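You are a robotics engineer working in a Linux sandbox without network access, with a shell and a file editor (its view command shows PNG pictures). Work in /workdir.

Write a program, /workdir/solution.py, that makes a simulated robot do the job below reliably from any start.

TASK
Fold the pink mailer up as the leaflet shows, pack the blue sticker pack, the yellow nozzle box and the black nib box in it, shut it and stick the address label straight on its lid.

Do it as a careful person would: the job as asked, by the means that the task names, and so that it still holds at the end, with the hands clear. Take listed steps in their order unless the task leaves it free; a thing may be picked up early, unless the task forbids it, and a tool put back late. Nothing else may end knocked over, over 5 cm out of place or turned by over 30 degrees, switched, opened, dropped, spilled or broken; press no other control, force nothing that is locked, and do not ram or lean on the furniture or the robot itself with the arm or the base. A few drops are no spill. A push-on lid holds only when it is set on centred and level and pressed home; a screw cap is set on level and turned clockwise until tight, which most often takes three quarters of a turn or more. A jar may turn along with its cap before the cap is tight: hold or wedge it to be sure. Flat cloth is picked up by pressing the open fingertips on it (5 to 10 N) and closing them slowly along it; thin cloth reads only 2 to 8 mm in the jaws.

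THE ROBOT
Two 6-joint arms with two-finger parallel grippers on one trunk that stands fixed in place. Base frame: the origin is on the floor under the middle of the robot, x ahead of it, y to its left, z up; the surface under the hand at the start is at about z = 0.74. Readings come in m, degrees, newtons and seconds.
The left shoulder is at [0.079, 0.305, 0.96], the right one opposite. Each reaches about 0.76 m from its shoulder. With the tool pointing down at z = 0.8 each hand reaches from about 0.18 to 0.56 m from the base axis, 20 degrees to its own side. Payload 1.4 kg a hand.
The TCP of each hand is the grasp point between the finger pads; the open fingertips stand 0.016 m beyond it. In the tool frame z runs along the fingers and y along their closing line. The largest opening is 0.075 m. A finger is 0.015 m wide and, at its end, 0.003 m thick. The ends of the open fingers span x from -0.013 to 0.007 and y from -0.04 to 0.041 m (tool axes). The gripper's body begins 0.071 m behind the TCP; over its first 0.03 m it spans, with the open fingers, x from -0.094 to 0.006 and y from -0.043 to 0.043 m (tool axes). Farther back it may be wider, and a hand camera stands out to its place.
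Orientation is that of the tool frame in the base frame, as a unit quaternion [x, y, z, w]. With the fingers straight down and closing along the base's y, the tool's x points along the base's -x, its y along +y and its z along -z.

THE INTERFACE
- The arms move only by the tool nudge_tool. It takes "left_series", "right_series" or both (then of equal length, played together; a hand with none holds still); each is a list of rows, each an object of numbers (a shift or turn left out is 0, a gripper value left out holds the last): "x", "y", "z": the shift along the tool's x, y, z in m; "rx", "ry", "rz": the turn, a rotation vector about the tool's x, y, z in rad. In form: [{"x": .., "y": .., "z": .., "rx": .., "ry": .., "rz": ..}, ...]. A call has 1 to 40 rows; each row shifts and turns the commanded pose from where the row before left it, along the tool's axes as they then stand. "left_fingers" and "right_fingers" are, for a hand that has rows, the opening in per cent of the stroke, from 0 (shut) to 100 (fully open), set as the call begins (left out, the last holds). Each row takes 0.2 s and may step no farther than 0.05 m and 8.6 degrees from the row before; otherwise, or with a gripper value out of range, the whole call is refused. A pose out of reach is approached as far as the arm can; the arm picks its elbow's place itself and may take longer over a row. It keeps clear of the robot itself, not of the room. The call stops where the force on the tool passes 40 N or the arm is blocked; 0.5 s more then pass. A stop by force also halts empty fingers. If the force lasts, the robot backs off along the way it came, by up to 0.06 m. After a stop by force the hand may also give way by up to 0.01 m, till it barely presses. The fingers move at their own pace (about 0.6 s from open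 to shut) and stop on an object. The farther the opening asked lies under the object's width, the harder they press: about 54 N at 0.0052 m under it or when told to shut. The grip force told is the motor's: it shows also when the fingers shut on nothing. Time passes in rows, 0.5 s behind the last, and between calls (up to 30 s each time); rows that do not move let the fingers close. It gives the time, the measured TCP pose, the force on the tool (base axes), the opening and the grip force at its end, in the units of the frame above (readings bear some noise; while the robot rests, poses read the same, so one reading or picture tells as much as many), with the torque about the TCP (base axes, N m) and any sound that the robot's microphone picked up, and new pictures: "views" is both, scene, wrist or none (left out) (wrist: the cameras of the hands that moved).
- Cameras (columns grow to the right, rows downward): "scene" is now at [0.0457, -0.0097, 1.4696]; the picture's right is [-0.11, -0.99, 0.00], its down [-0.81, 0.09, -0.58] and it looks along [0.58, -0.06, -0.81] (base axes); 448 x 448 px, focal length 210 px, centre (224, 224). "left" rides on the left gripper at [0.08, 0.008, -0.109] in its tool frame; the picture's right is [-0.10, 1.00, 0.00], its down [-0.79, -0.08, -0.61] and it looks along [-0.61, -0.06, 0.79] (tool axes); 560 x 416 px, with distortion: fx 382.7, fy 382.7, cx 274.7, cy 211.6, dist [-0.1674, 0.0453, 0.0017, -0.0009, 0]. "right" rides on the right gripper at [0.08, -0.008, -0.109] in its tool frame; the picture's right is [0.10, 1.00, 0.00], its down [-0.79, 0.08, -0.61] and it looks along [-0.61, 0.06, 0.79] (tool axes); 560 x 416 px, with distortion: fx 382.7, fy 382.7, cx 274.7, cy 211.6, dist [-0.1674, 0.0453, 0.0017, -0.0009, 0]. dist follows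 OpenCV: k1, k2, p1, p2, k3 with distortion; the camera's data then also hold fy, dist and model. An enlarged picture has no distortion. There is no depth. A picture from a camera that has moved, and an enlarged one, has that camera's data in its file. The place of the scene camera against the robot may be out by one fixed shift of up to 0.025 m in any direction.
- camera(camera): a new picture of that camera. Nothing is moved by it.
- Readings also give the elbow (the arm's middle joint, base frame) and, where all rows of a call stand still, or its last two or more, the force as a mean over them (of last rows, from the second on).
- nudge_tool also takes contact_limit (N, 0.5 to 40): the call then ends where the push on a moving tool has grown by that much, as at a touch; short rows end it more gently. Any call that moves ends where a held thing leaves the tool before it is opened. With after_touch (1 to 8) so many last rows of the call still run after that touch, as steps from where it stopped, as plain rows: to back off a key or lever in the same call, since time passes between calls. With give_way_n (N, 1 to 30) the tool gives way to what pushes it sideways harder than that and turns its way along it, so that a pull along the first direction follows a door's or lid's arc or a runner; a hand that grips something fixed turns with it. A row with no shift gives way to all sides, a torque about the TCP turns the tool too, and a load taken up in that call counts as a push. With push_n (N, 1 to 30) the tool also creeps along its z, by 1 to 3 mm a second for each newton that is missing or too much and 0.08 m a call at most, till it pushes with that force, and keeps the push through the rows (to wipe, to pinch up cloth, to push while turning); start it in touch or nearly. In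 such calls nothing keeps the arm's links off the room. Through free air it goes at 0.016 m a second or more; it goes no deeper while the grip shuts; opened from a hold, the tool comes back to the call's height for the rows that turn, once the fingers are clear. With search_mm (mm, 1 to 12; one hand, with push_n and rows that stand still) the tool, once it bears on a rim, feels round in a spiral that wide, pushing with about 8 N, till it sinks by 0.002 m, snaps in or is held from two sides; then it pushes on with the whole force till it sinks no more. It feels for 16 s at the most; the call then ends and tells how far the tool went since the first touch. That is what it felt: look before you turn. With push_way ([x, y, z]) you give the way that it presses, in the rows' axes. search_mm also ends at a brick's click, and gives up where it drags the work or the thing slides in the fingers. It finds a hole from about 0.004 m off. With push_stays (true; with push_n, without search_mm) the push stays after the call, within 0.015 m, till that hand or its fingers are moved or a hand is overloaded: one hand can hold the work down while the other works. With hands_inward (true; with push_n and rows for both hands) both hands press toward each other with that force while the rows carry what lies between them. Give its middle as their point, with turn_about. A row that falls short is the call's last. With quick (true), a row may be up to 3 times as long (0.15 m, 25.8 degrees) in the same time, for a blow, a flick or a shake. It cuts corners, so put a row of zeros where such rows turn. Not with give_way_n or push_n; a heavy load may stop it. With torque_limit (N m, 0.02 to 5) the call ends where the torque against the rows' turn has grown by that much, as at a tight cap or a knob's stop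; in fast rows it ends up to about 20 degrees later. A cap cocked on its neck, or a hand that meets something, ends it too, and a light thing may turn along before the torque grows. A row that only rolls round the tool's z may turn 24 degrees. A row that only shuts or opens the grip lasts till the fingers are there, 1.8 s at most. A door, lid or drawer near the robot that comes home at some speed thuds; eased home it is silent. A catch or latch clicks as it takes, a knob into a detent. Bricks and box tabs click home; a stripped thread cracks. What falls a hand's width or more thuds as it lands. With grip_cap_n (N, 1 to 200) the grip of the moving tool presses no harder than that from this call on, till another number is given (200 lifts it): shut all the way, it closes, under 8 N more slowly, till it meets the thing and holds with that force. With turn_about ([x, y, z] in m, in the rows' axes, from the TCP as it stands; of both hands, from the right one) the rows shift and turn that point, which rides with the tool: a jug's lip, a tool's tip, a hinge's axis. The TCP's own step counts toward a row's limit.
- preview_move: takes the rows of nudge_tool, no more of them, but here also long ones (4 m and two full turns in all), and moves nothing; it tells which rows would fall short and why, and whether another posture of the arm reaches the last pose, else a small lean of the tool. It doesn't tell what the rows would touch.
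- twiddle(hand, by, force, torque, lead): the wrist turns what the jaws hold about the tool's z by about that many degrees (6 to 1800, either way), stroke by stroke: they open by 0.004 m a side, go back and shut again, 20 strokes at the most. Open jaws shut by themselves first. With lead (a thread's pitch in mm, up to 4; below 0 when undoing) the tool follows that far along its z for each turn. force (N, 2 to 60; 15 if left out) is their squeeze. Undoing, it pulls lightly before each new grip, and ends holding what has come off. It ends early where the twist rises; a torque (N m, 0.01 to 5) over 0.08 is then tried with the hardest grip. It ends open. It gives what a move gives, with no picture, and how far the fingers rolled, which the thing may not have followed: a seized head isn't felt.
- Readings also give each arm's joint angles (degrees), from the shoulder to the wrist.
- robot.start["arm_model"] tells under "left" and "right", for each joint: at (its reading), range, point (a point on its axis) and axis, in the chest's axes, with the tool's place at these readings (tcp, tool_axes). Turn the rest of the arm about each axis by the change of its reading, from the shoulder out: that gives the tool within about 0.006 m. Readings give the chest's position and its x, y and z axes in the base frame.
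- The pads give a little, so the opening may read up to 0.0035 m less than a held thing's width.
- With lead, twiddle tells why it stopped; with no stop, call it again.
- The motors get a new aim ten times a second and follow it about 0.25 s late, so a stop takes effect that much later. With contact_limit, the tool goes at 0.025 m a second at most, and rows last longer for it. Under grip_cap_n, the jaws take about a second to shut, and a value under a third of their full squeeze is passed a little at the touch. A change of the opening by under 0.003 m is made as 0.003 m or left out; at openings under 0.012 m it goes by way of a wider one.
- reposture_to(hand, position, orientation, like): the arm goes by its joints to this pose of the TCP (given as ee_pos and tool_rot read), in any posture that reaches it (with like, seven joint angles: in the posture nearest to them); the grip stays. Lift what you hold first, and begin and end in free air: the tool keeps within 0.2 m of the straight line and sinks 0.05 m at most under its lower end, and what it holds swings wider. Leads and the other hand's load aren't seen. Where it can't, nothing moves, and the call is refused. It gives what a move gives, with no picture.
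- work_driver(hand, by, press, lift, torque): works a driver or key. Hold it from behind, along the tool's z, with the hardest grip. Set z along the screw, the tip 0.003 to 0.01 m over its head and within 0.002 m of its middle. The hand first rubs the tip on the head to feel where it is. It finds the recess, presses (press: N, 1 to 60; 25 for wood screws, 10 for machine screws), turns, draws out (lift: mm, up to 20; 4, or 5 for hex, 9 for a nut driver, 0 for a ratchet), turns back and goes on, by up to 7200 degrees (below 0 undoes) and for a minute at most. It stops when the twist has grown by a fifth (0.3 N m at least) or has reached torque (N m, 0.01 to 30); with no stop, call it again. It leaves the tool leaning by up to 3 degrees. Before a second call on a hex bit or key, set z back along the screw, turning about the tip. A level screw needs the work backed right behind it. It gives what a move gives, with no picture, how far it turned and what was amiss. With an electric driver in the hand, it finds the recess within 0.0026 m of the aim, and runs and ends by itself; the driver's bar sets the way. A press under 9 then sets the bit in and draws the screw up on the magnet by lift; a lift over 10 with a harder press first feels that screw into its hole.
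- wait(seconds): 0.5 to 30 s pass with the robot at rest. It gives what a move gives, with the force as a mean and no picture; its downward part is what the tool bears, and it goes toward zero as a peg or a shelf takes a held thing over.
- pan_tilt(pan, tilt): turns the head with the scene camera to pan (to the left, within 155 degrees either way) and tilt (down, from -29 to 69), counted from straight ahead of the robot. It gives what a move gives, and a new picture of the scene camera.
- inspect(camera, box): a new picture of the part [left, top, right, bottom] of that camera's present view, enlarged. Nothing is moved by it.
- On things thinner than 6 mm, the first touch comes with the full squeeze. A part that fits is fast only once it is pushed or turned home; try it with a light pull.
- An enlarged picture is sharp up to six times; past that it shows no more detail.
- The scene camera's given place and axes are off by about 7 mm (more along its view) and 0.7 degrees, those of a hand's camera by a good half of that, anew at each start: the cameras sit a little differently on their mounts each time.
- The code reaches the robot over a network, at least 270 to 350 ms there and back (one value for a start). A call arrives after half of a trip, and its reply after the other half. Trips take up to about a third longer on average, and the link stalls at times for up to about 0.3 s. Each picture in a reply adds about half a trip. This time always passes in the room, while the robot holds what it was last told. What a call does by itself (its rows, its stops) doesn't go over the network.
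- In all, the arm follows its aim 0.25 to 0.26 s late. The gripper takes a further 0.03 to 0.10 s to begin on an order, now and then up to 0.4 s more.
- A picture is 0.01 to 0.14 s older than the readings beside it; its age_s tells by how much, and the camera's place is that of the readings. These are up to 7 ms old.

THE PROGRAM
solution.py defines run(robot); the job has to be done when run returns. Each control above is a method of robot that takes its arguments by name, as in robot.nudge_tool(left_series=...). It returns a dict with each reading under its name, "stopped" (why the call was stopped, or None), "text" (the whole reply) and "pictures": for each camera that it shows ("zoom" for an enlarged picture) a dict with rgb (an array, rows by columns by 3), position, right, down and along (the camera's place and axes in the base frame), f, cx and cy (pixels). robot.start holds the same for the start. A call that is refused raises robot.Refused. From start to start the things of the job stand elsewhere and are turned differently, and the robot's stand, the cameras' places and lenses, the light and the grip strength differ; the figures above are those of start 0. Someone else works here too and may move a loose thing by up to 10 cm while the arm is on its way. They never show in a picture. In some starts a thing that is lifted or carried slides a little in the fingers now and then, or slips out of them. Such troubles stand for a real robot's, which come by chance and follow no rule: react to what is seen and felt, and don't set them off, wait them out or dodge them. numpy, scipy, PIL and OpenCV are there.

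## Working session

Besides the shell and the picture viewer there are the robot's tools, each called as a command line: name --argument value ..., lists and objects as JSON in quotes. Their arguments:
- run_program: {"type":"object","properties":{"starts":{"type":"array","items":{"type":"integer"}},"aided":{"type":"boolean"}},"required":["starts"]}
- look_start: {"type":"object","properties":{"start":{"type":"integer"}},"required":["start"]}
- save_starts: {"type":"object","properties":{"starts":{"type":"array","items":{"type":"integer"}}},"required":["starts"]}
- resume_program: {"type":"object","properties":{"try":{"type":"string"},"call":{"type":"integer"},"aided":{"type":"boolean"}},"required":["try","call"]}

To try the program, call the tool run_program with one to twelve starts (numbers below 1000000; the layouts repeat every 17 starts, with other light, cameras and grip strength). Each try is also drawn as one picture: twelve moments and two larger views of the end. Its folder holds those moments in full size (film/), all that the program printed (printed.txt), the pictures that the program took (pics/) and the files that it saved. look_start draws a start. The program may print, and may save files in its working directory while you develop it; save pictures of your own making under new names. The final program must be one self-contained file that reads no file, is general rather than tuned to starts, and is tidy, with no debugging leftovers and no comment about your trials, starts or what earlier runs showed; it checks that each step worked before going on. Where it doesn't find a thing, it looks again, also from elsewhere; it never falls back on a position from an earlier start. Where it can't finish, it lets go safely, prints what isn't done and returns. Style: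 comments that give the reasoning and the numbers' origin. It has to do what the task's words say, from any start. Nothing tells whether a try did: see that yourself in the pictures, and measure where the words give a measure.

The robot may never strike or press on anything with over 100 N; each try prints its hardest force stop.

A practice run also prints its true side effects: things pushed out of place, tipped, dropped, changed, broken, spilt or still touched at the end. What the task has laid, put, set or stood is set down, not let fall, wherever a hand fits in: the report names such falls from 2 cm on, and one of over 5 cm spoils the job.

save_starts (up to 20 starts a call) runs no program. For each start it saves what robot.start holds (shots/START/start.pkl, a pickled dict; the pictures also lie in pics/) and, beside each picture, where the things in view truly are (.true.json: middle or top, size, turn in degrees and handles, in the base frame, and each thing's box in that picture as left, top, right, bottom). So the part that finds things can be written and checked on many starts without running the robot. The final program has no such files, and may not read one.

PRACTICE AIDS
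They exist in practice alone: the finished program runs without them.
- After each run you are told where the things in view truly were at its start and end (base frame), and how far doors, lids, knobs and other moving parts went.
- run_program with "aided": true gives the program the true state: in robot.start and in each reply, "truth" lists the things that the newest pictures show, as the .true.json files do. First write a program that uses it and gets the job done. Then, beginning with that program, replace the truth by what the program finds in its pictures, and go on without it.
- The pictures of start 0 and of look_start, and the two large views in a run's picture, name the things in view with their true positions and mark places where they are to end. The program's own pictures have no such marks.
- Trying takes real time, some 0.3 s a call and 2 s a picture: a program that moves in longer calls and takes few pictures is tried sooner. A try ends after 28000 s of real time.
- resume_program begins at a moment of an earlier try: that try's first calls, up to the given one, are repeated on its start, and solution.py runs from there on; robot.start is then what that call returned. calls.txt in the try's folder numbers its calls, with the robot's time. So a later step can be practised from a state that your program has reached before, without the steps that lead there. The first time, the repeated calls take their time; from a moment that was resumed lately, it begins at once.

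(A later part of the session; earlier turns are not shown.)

View /workdir/runs/082_start290/film.png

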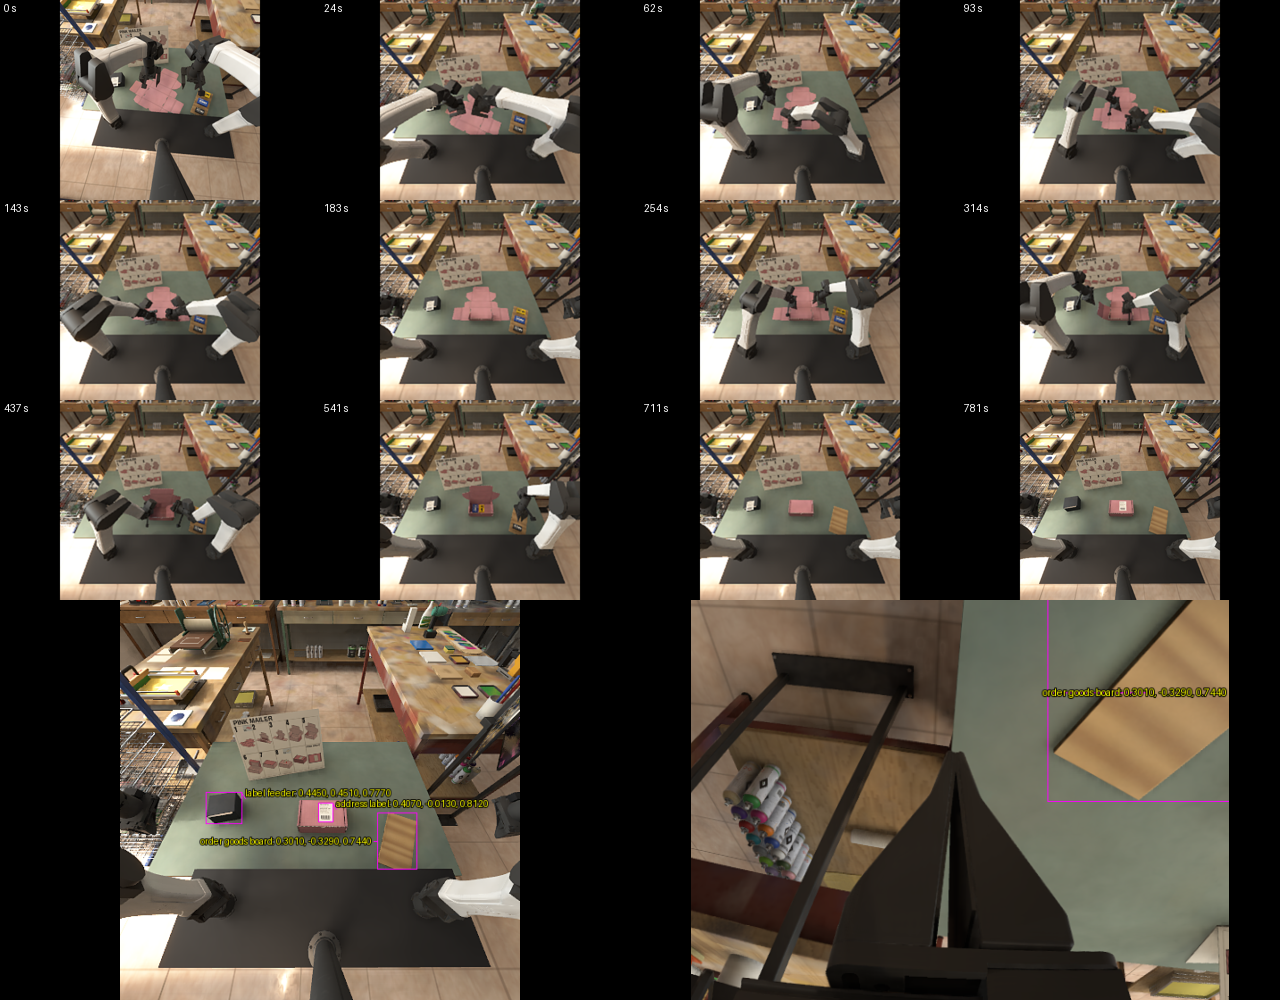

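View /workdir/runs/082_start294/film.png

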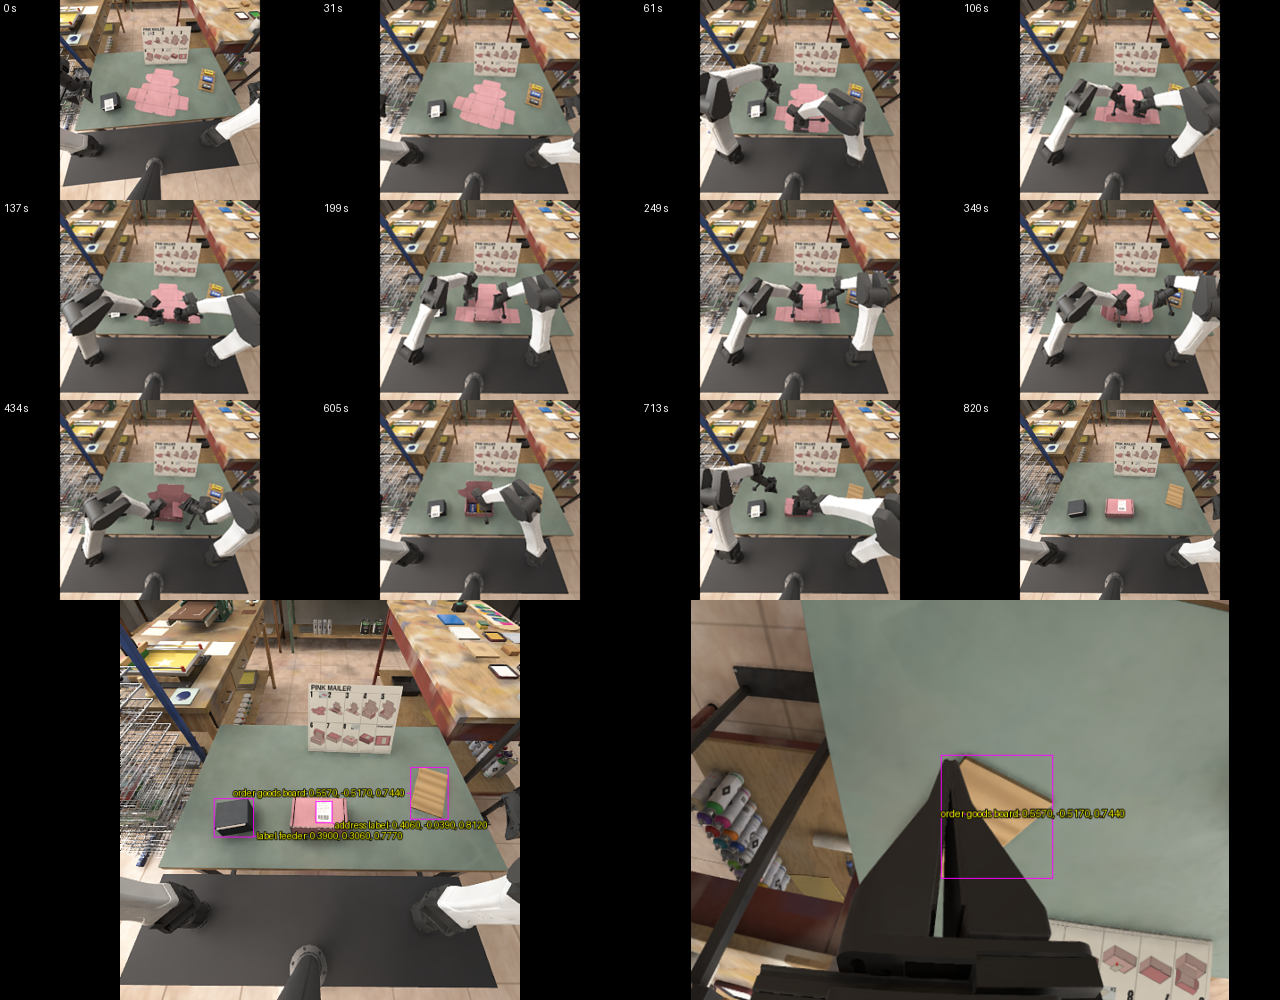

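```bash
cd /workdir; ls -l --time-style=full-iso runs/082*/solution.py | awk '{print $7,$9}'; cmp solution.py solution_080.bak && echo same; tail -2 runs/08[0-2]*/calls.txt
```

```text
16:52:24.043014692 runs/082_start290/solution.py
16:52:20.280683866 runs/082_start294/solution.py
sametail: option used in invalid context -- 2
```

run_program --starts '[293,300]'

```text
start 293: the program ran to its end; ended at 761 s after 304 calls; force stops 0; side effects: none; picture: runs/083_start293/film.png
truly, at the start (base frame, m): pink mailer middle [0.465, 0.008, 0.741], turned -58.0 degrees; blue sticker pack middle [0.513, -0.386, 0.756], turned 16.0 degrees; pink mailer inside top [0.469, 0.01, 0.743], turned -58.0 degrees; yellow nozzle box middle [0.489, -0.305, 0.756], turned 16.0 degrees; black nib box middle [0.537, -0.468, 0.756], turned 16.0 degrees; address label middle [0.535, 0.368, 0.815], turned -86.0 degrees; pink mailer right front ear middle [0.451, -0.153, 0.741], turned to -0.0 degrees (shut 90.0, open 0.0); pink mailer left front ear middle [0.314, 0.065, 0.741], turned to -0.0 degrees (shut 90.0, open 0.0); pink mailer front wall middle [0.381, -0.044, 0.741], turned to 0.0 degrees (shut 90.0, open 0.0); pink mailer left outer wall middle [0.391, 0.126, 0.741], turned to 0.0 degrees (shut 90.0, open 0.0); pink mailer left wall top middle [0.371, 0.159, 0.741], turned to 0.0 degrees (shut 90.0, open 0.0); pink mailer left inner wall middle [0.35, 0.191, 0.741], turned to 0.0 degrees (shut 90.0, open 0.0); pink mailer right outer wall middle [0.539, -0.109, 0.741], turned to 0.0 degrees (shut 90.0, open 0.0); pink mailer right wall top middle [0.56, -0.142, 0.741], turned to 0.0 degrees (shut 90.0, open 0.0); order goods board middle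 [0.513, -0.386, 0.744], turned 16.0 degrees; pink mailer right inner wall middle [0.58, -0.175, 0.741], turned to 0.0 degrees (shut 90.0, open 0.0)
truly, at the end (base frame, m): black nib box middle [0.537, -0.47, 0.756], turned 16.0 degrees; address label middle [0.405, -0.009, 0.812], turned -89.0 degrees; order goods board middle [0.513, -0.388, 0.744], turned 16.0 degrees; label feeder middle [0.573, 0.371, 0.777], turned -86.0 degrees
truly, parts that move: pink mailer right front ear turns from 90 (shut) to 0 (open) degrees: -0 at the start, -7.9 to 172 on the way, 89.6 at the end; pink mailer left front ear turns from 90 (shut) to 0 (open) degrees: -0 at the start, -7.9 to 172 on the way, 89.6 at the end; pink mailer front wall turns from 90 (shut) to 0 (open) degrees: 0 at the start, -0.2 to 138.9 on the way, 89.3 at the end; pink mailer left outer wall turns from 90 (shut) to 0 (open) degrees: 0 at the start, 0 to 90.4 on the way, 89.6 at the end; pink mailer left wall top turns from 90 (shut) to 0 (open) degrees: 0 at the start, 0 to 91.5 on the way, 90.2 at the end; pink mailer left inner wall turns from 90 (shut) to 0 (open) degrees: 0 at the start, 0 to 113.6 on the way, 88.9 at the end; pink mailer right outer wall turns from 90 (shut) to 0 (open) degrees: 0 at the start, 0 to 92.1 on the way, 89.6 at the end; pink mailer right wall top turns from 90 (shut) to 0 (open) degrees: 0 at the start, 0 to 98.2 on the way, 92.2 at the end
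The mailer is folded, packed, shut and labelled.

start 300: the program ran to its end; ended at 897 s after 362 calls; force stops 1, the hardest at 40 N; side effects: mo label is still touched; picture: runs/083_start300/film.png
truly, at the start (base frame, m): pink mailer middle [0.403, 0.12, 0.741], turned -89.0 degrees; blue sticker pack middle [0.361, -0.365, 0.756], turned 14.0 degrees; pink mailer inside top [0.407, 0.12, 0.743], turned -89.0 degrees; yellow nozzle box middle [0.341, -0.282, 0.756], turned 14.0 degrees; black nib box middle [0.381, -0.447, 0.756], turned 14.0 degrees; address label middle [0.469, 0.41, 0.815], turned -61.0 degrees; pink mailer front wall middle [0.304, 0.118, 0.741], turned to 0.0 degrees (shut 90.0, open 0.0); pink mailer right front ear middle [0.307, -0.01, 0.741], turned to -0.0 degrees (shut 90.0, open 0.0); pink mailer right outer wall middle [0.406, -0.019, 0.741], turned to 0.0 degrees (shut 90.0, open 0.0); pink mailer right inner wall middle [0.407, -0.096, 0.741], turned to 0.0 degrees (shut 90.0, open 0.0); pink mailer right wall top middle [0.407, -0.057, 0.741], turned to 0.0 degrees (shut 90.0, open 0.0); order goods board middle [0.361, -0.365, 0.744], turned 14.0 degrees; pink mailer left front ear middle [0.302, 0.247, 0.741], turned to -0.0 degrees (shut 90.0, open 0.0); pink mailer back wall middle [0.503, 0.122, 0.741], turned to -0.0 degrees (shut 90.0, open 0.0); pink mailer right back ear middle [0.504, -0.006, 0.741], turned to 0.0 degrees (shut 90.0, open 0.0); pink mailer left outer wall middle [0.4, 0.259, 0.741], turned to 0.0 degrees (shut 90.0, open 0.0)
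truly, at the end (base frame, m): address label middle [0.238, 0.505, 0.937], turned 0.0 degrees; order goods board middle [0.361, -0.365, 0.744], turned 14.0 degrees; label feeder middle [0.503, 0.428, 0.777], turned -61.0 degrees
truly, parts that move: pink mailer front wall turns from 90 (shut) to 0 (open) degrees: 0 at the start, -0.6 to 138.2 on the way, 89.4 at the end; pink mailer right front ear turns from 90 (shut) to 0 (open) degrees: -0 at the start, -6.5 to 172 on the way, 89.6 at the end; pink mailer right outer wall turns from 90 (shut) to 0 (open) degrees: 0 at the start, 0 to 90.4 on the way, 89.6 at the end; pink mailer right inner wall turns from 90 (shut) to 0 (open) degrees: 0 at the start, -0.1 to 125.6 on the way, 90.6 at the end; pink mailer right wall top turns from 90 (shut) to 0 (open) degrees: 0 at the start, 0 to 90.8 on the way, 88.8 at the end; pink mailer left front ear turns from 90 (shut) to 0 (open) degrees: -0 at the start, -6.5 to 172 on the way, 89.6 at the end; pink mailer back wall turns from 90 (shut) to 0 (open) degrees: -0 at the start, -0.1 to 91.1 on the way, 90.9 at the end; pink mailer right back ear turns from 90 (shut) to 0 (open) degrees: 0 at the start, 0 to 172 on the way, 89.6 at the end
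Stopped: the label is not straight on the lid. Not done: stick the label on, see that the lid has stayed shut.
```

```bash
cd /workdir; cmp solution.py solution_080.bak && echo same
```

```text
same
```

View /workdir/runs/083_start293/film.png

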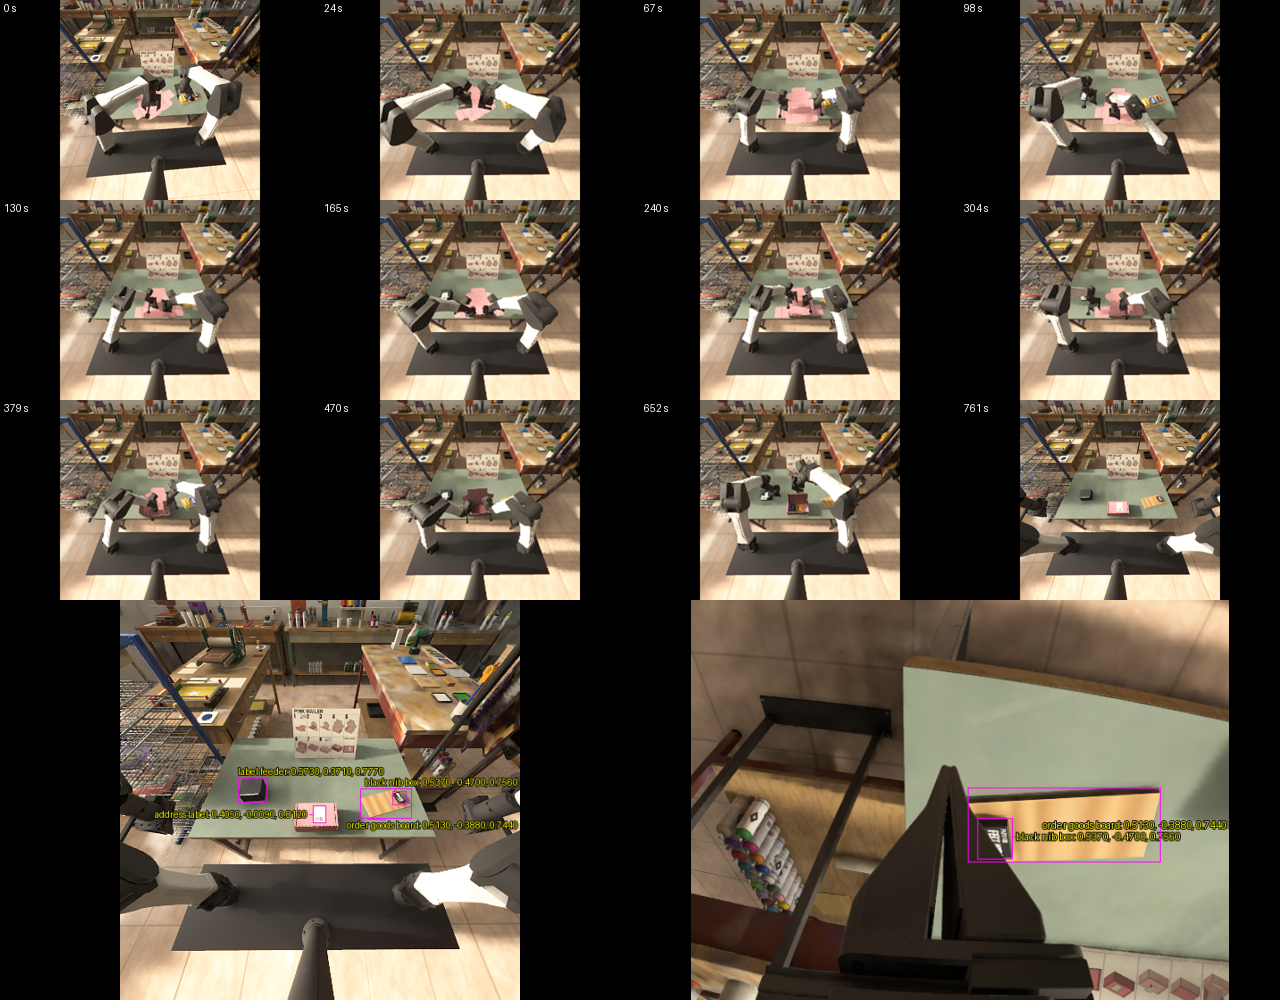

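View /workdir/runs/083_start300/film.png

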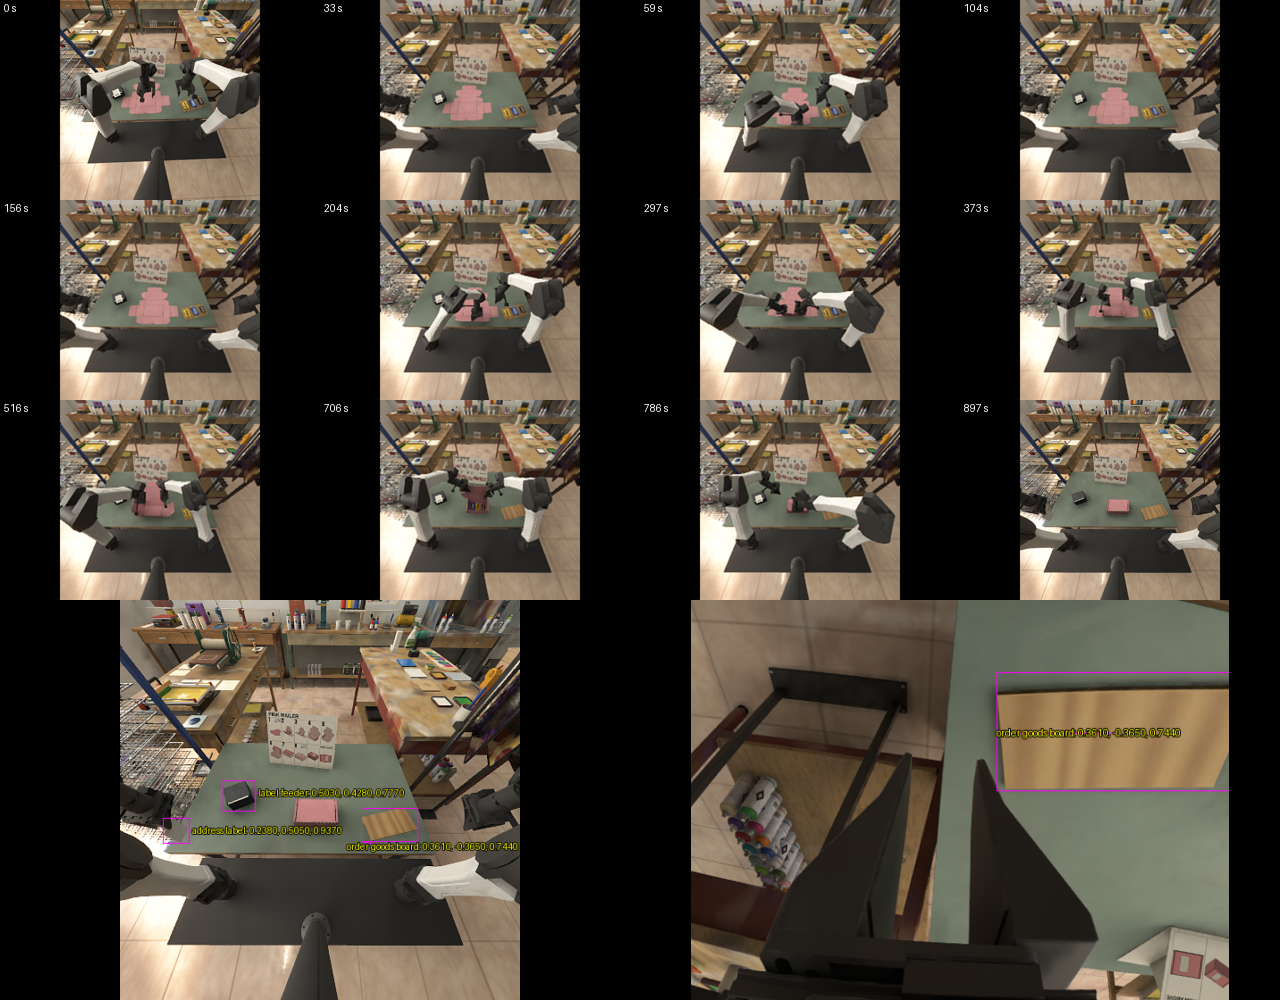

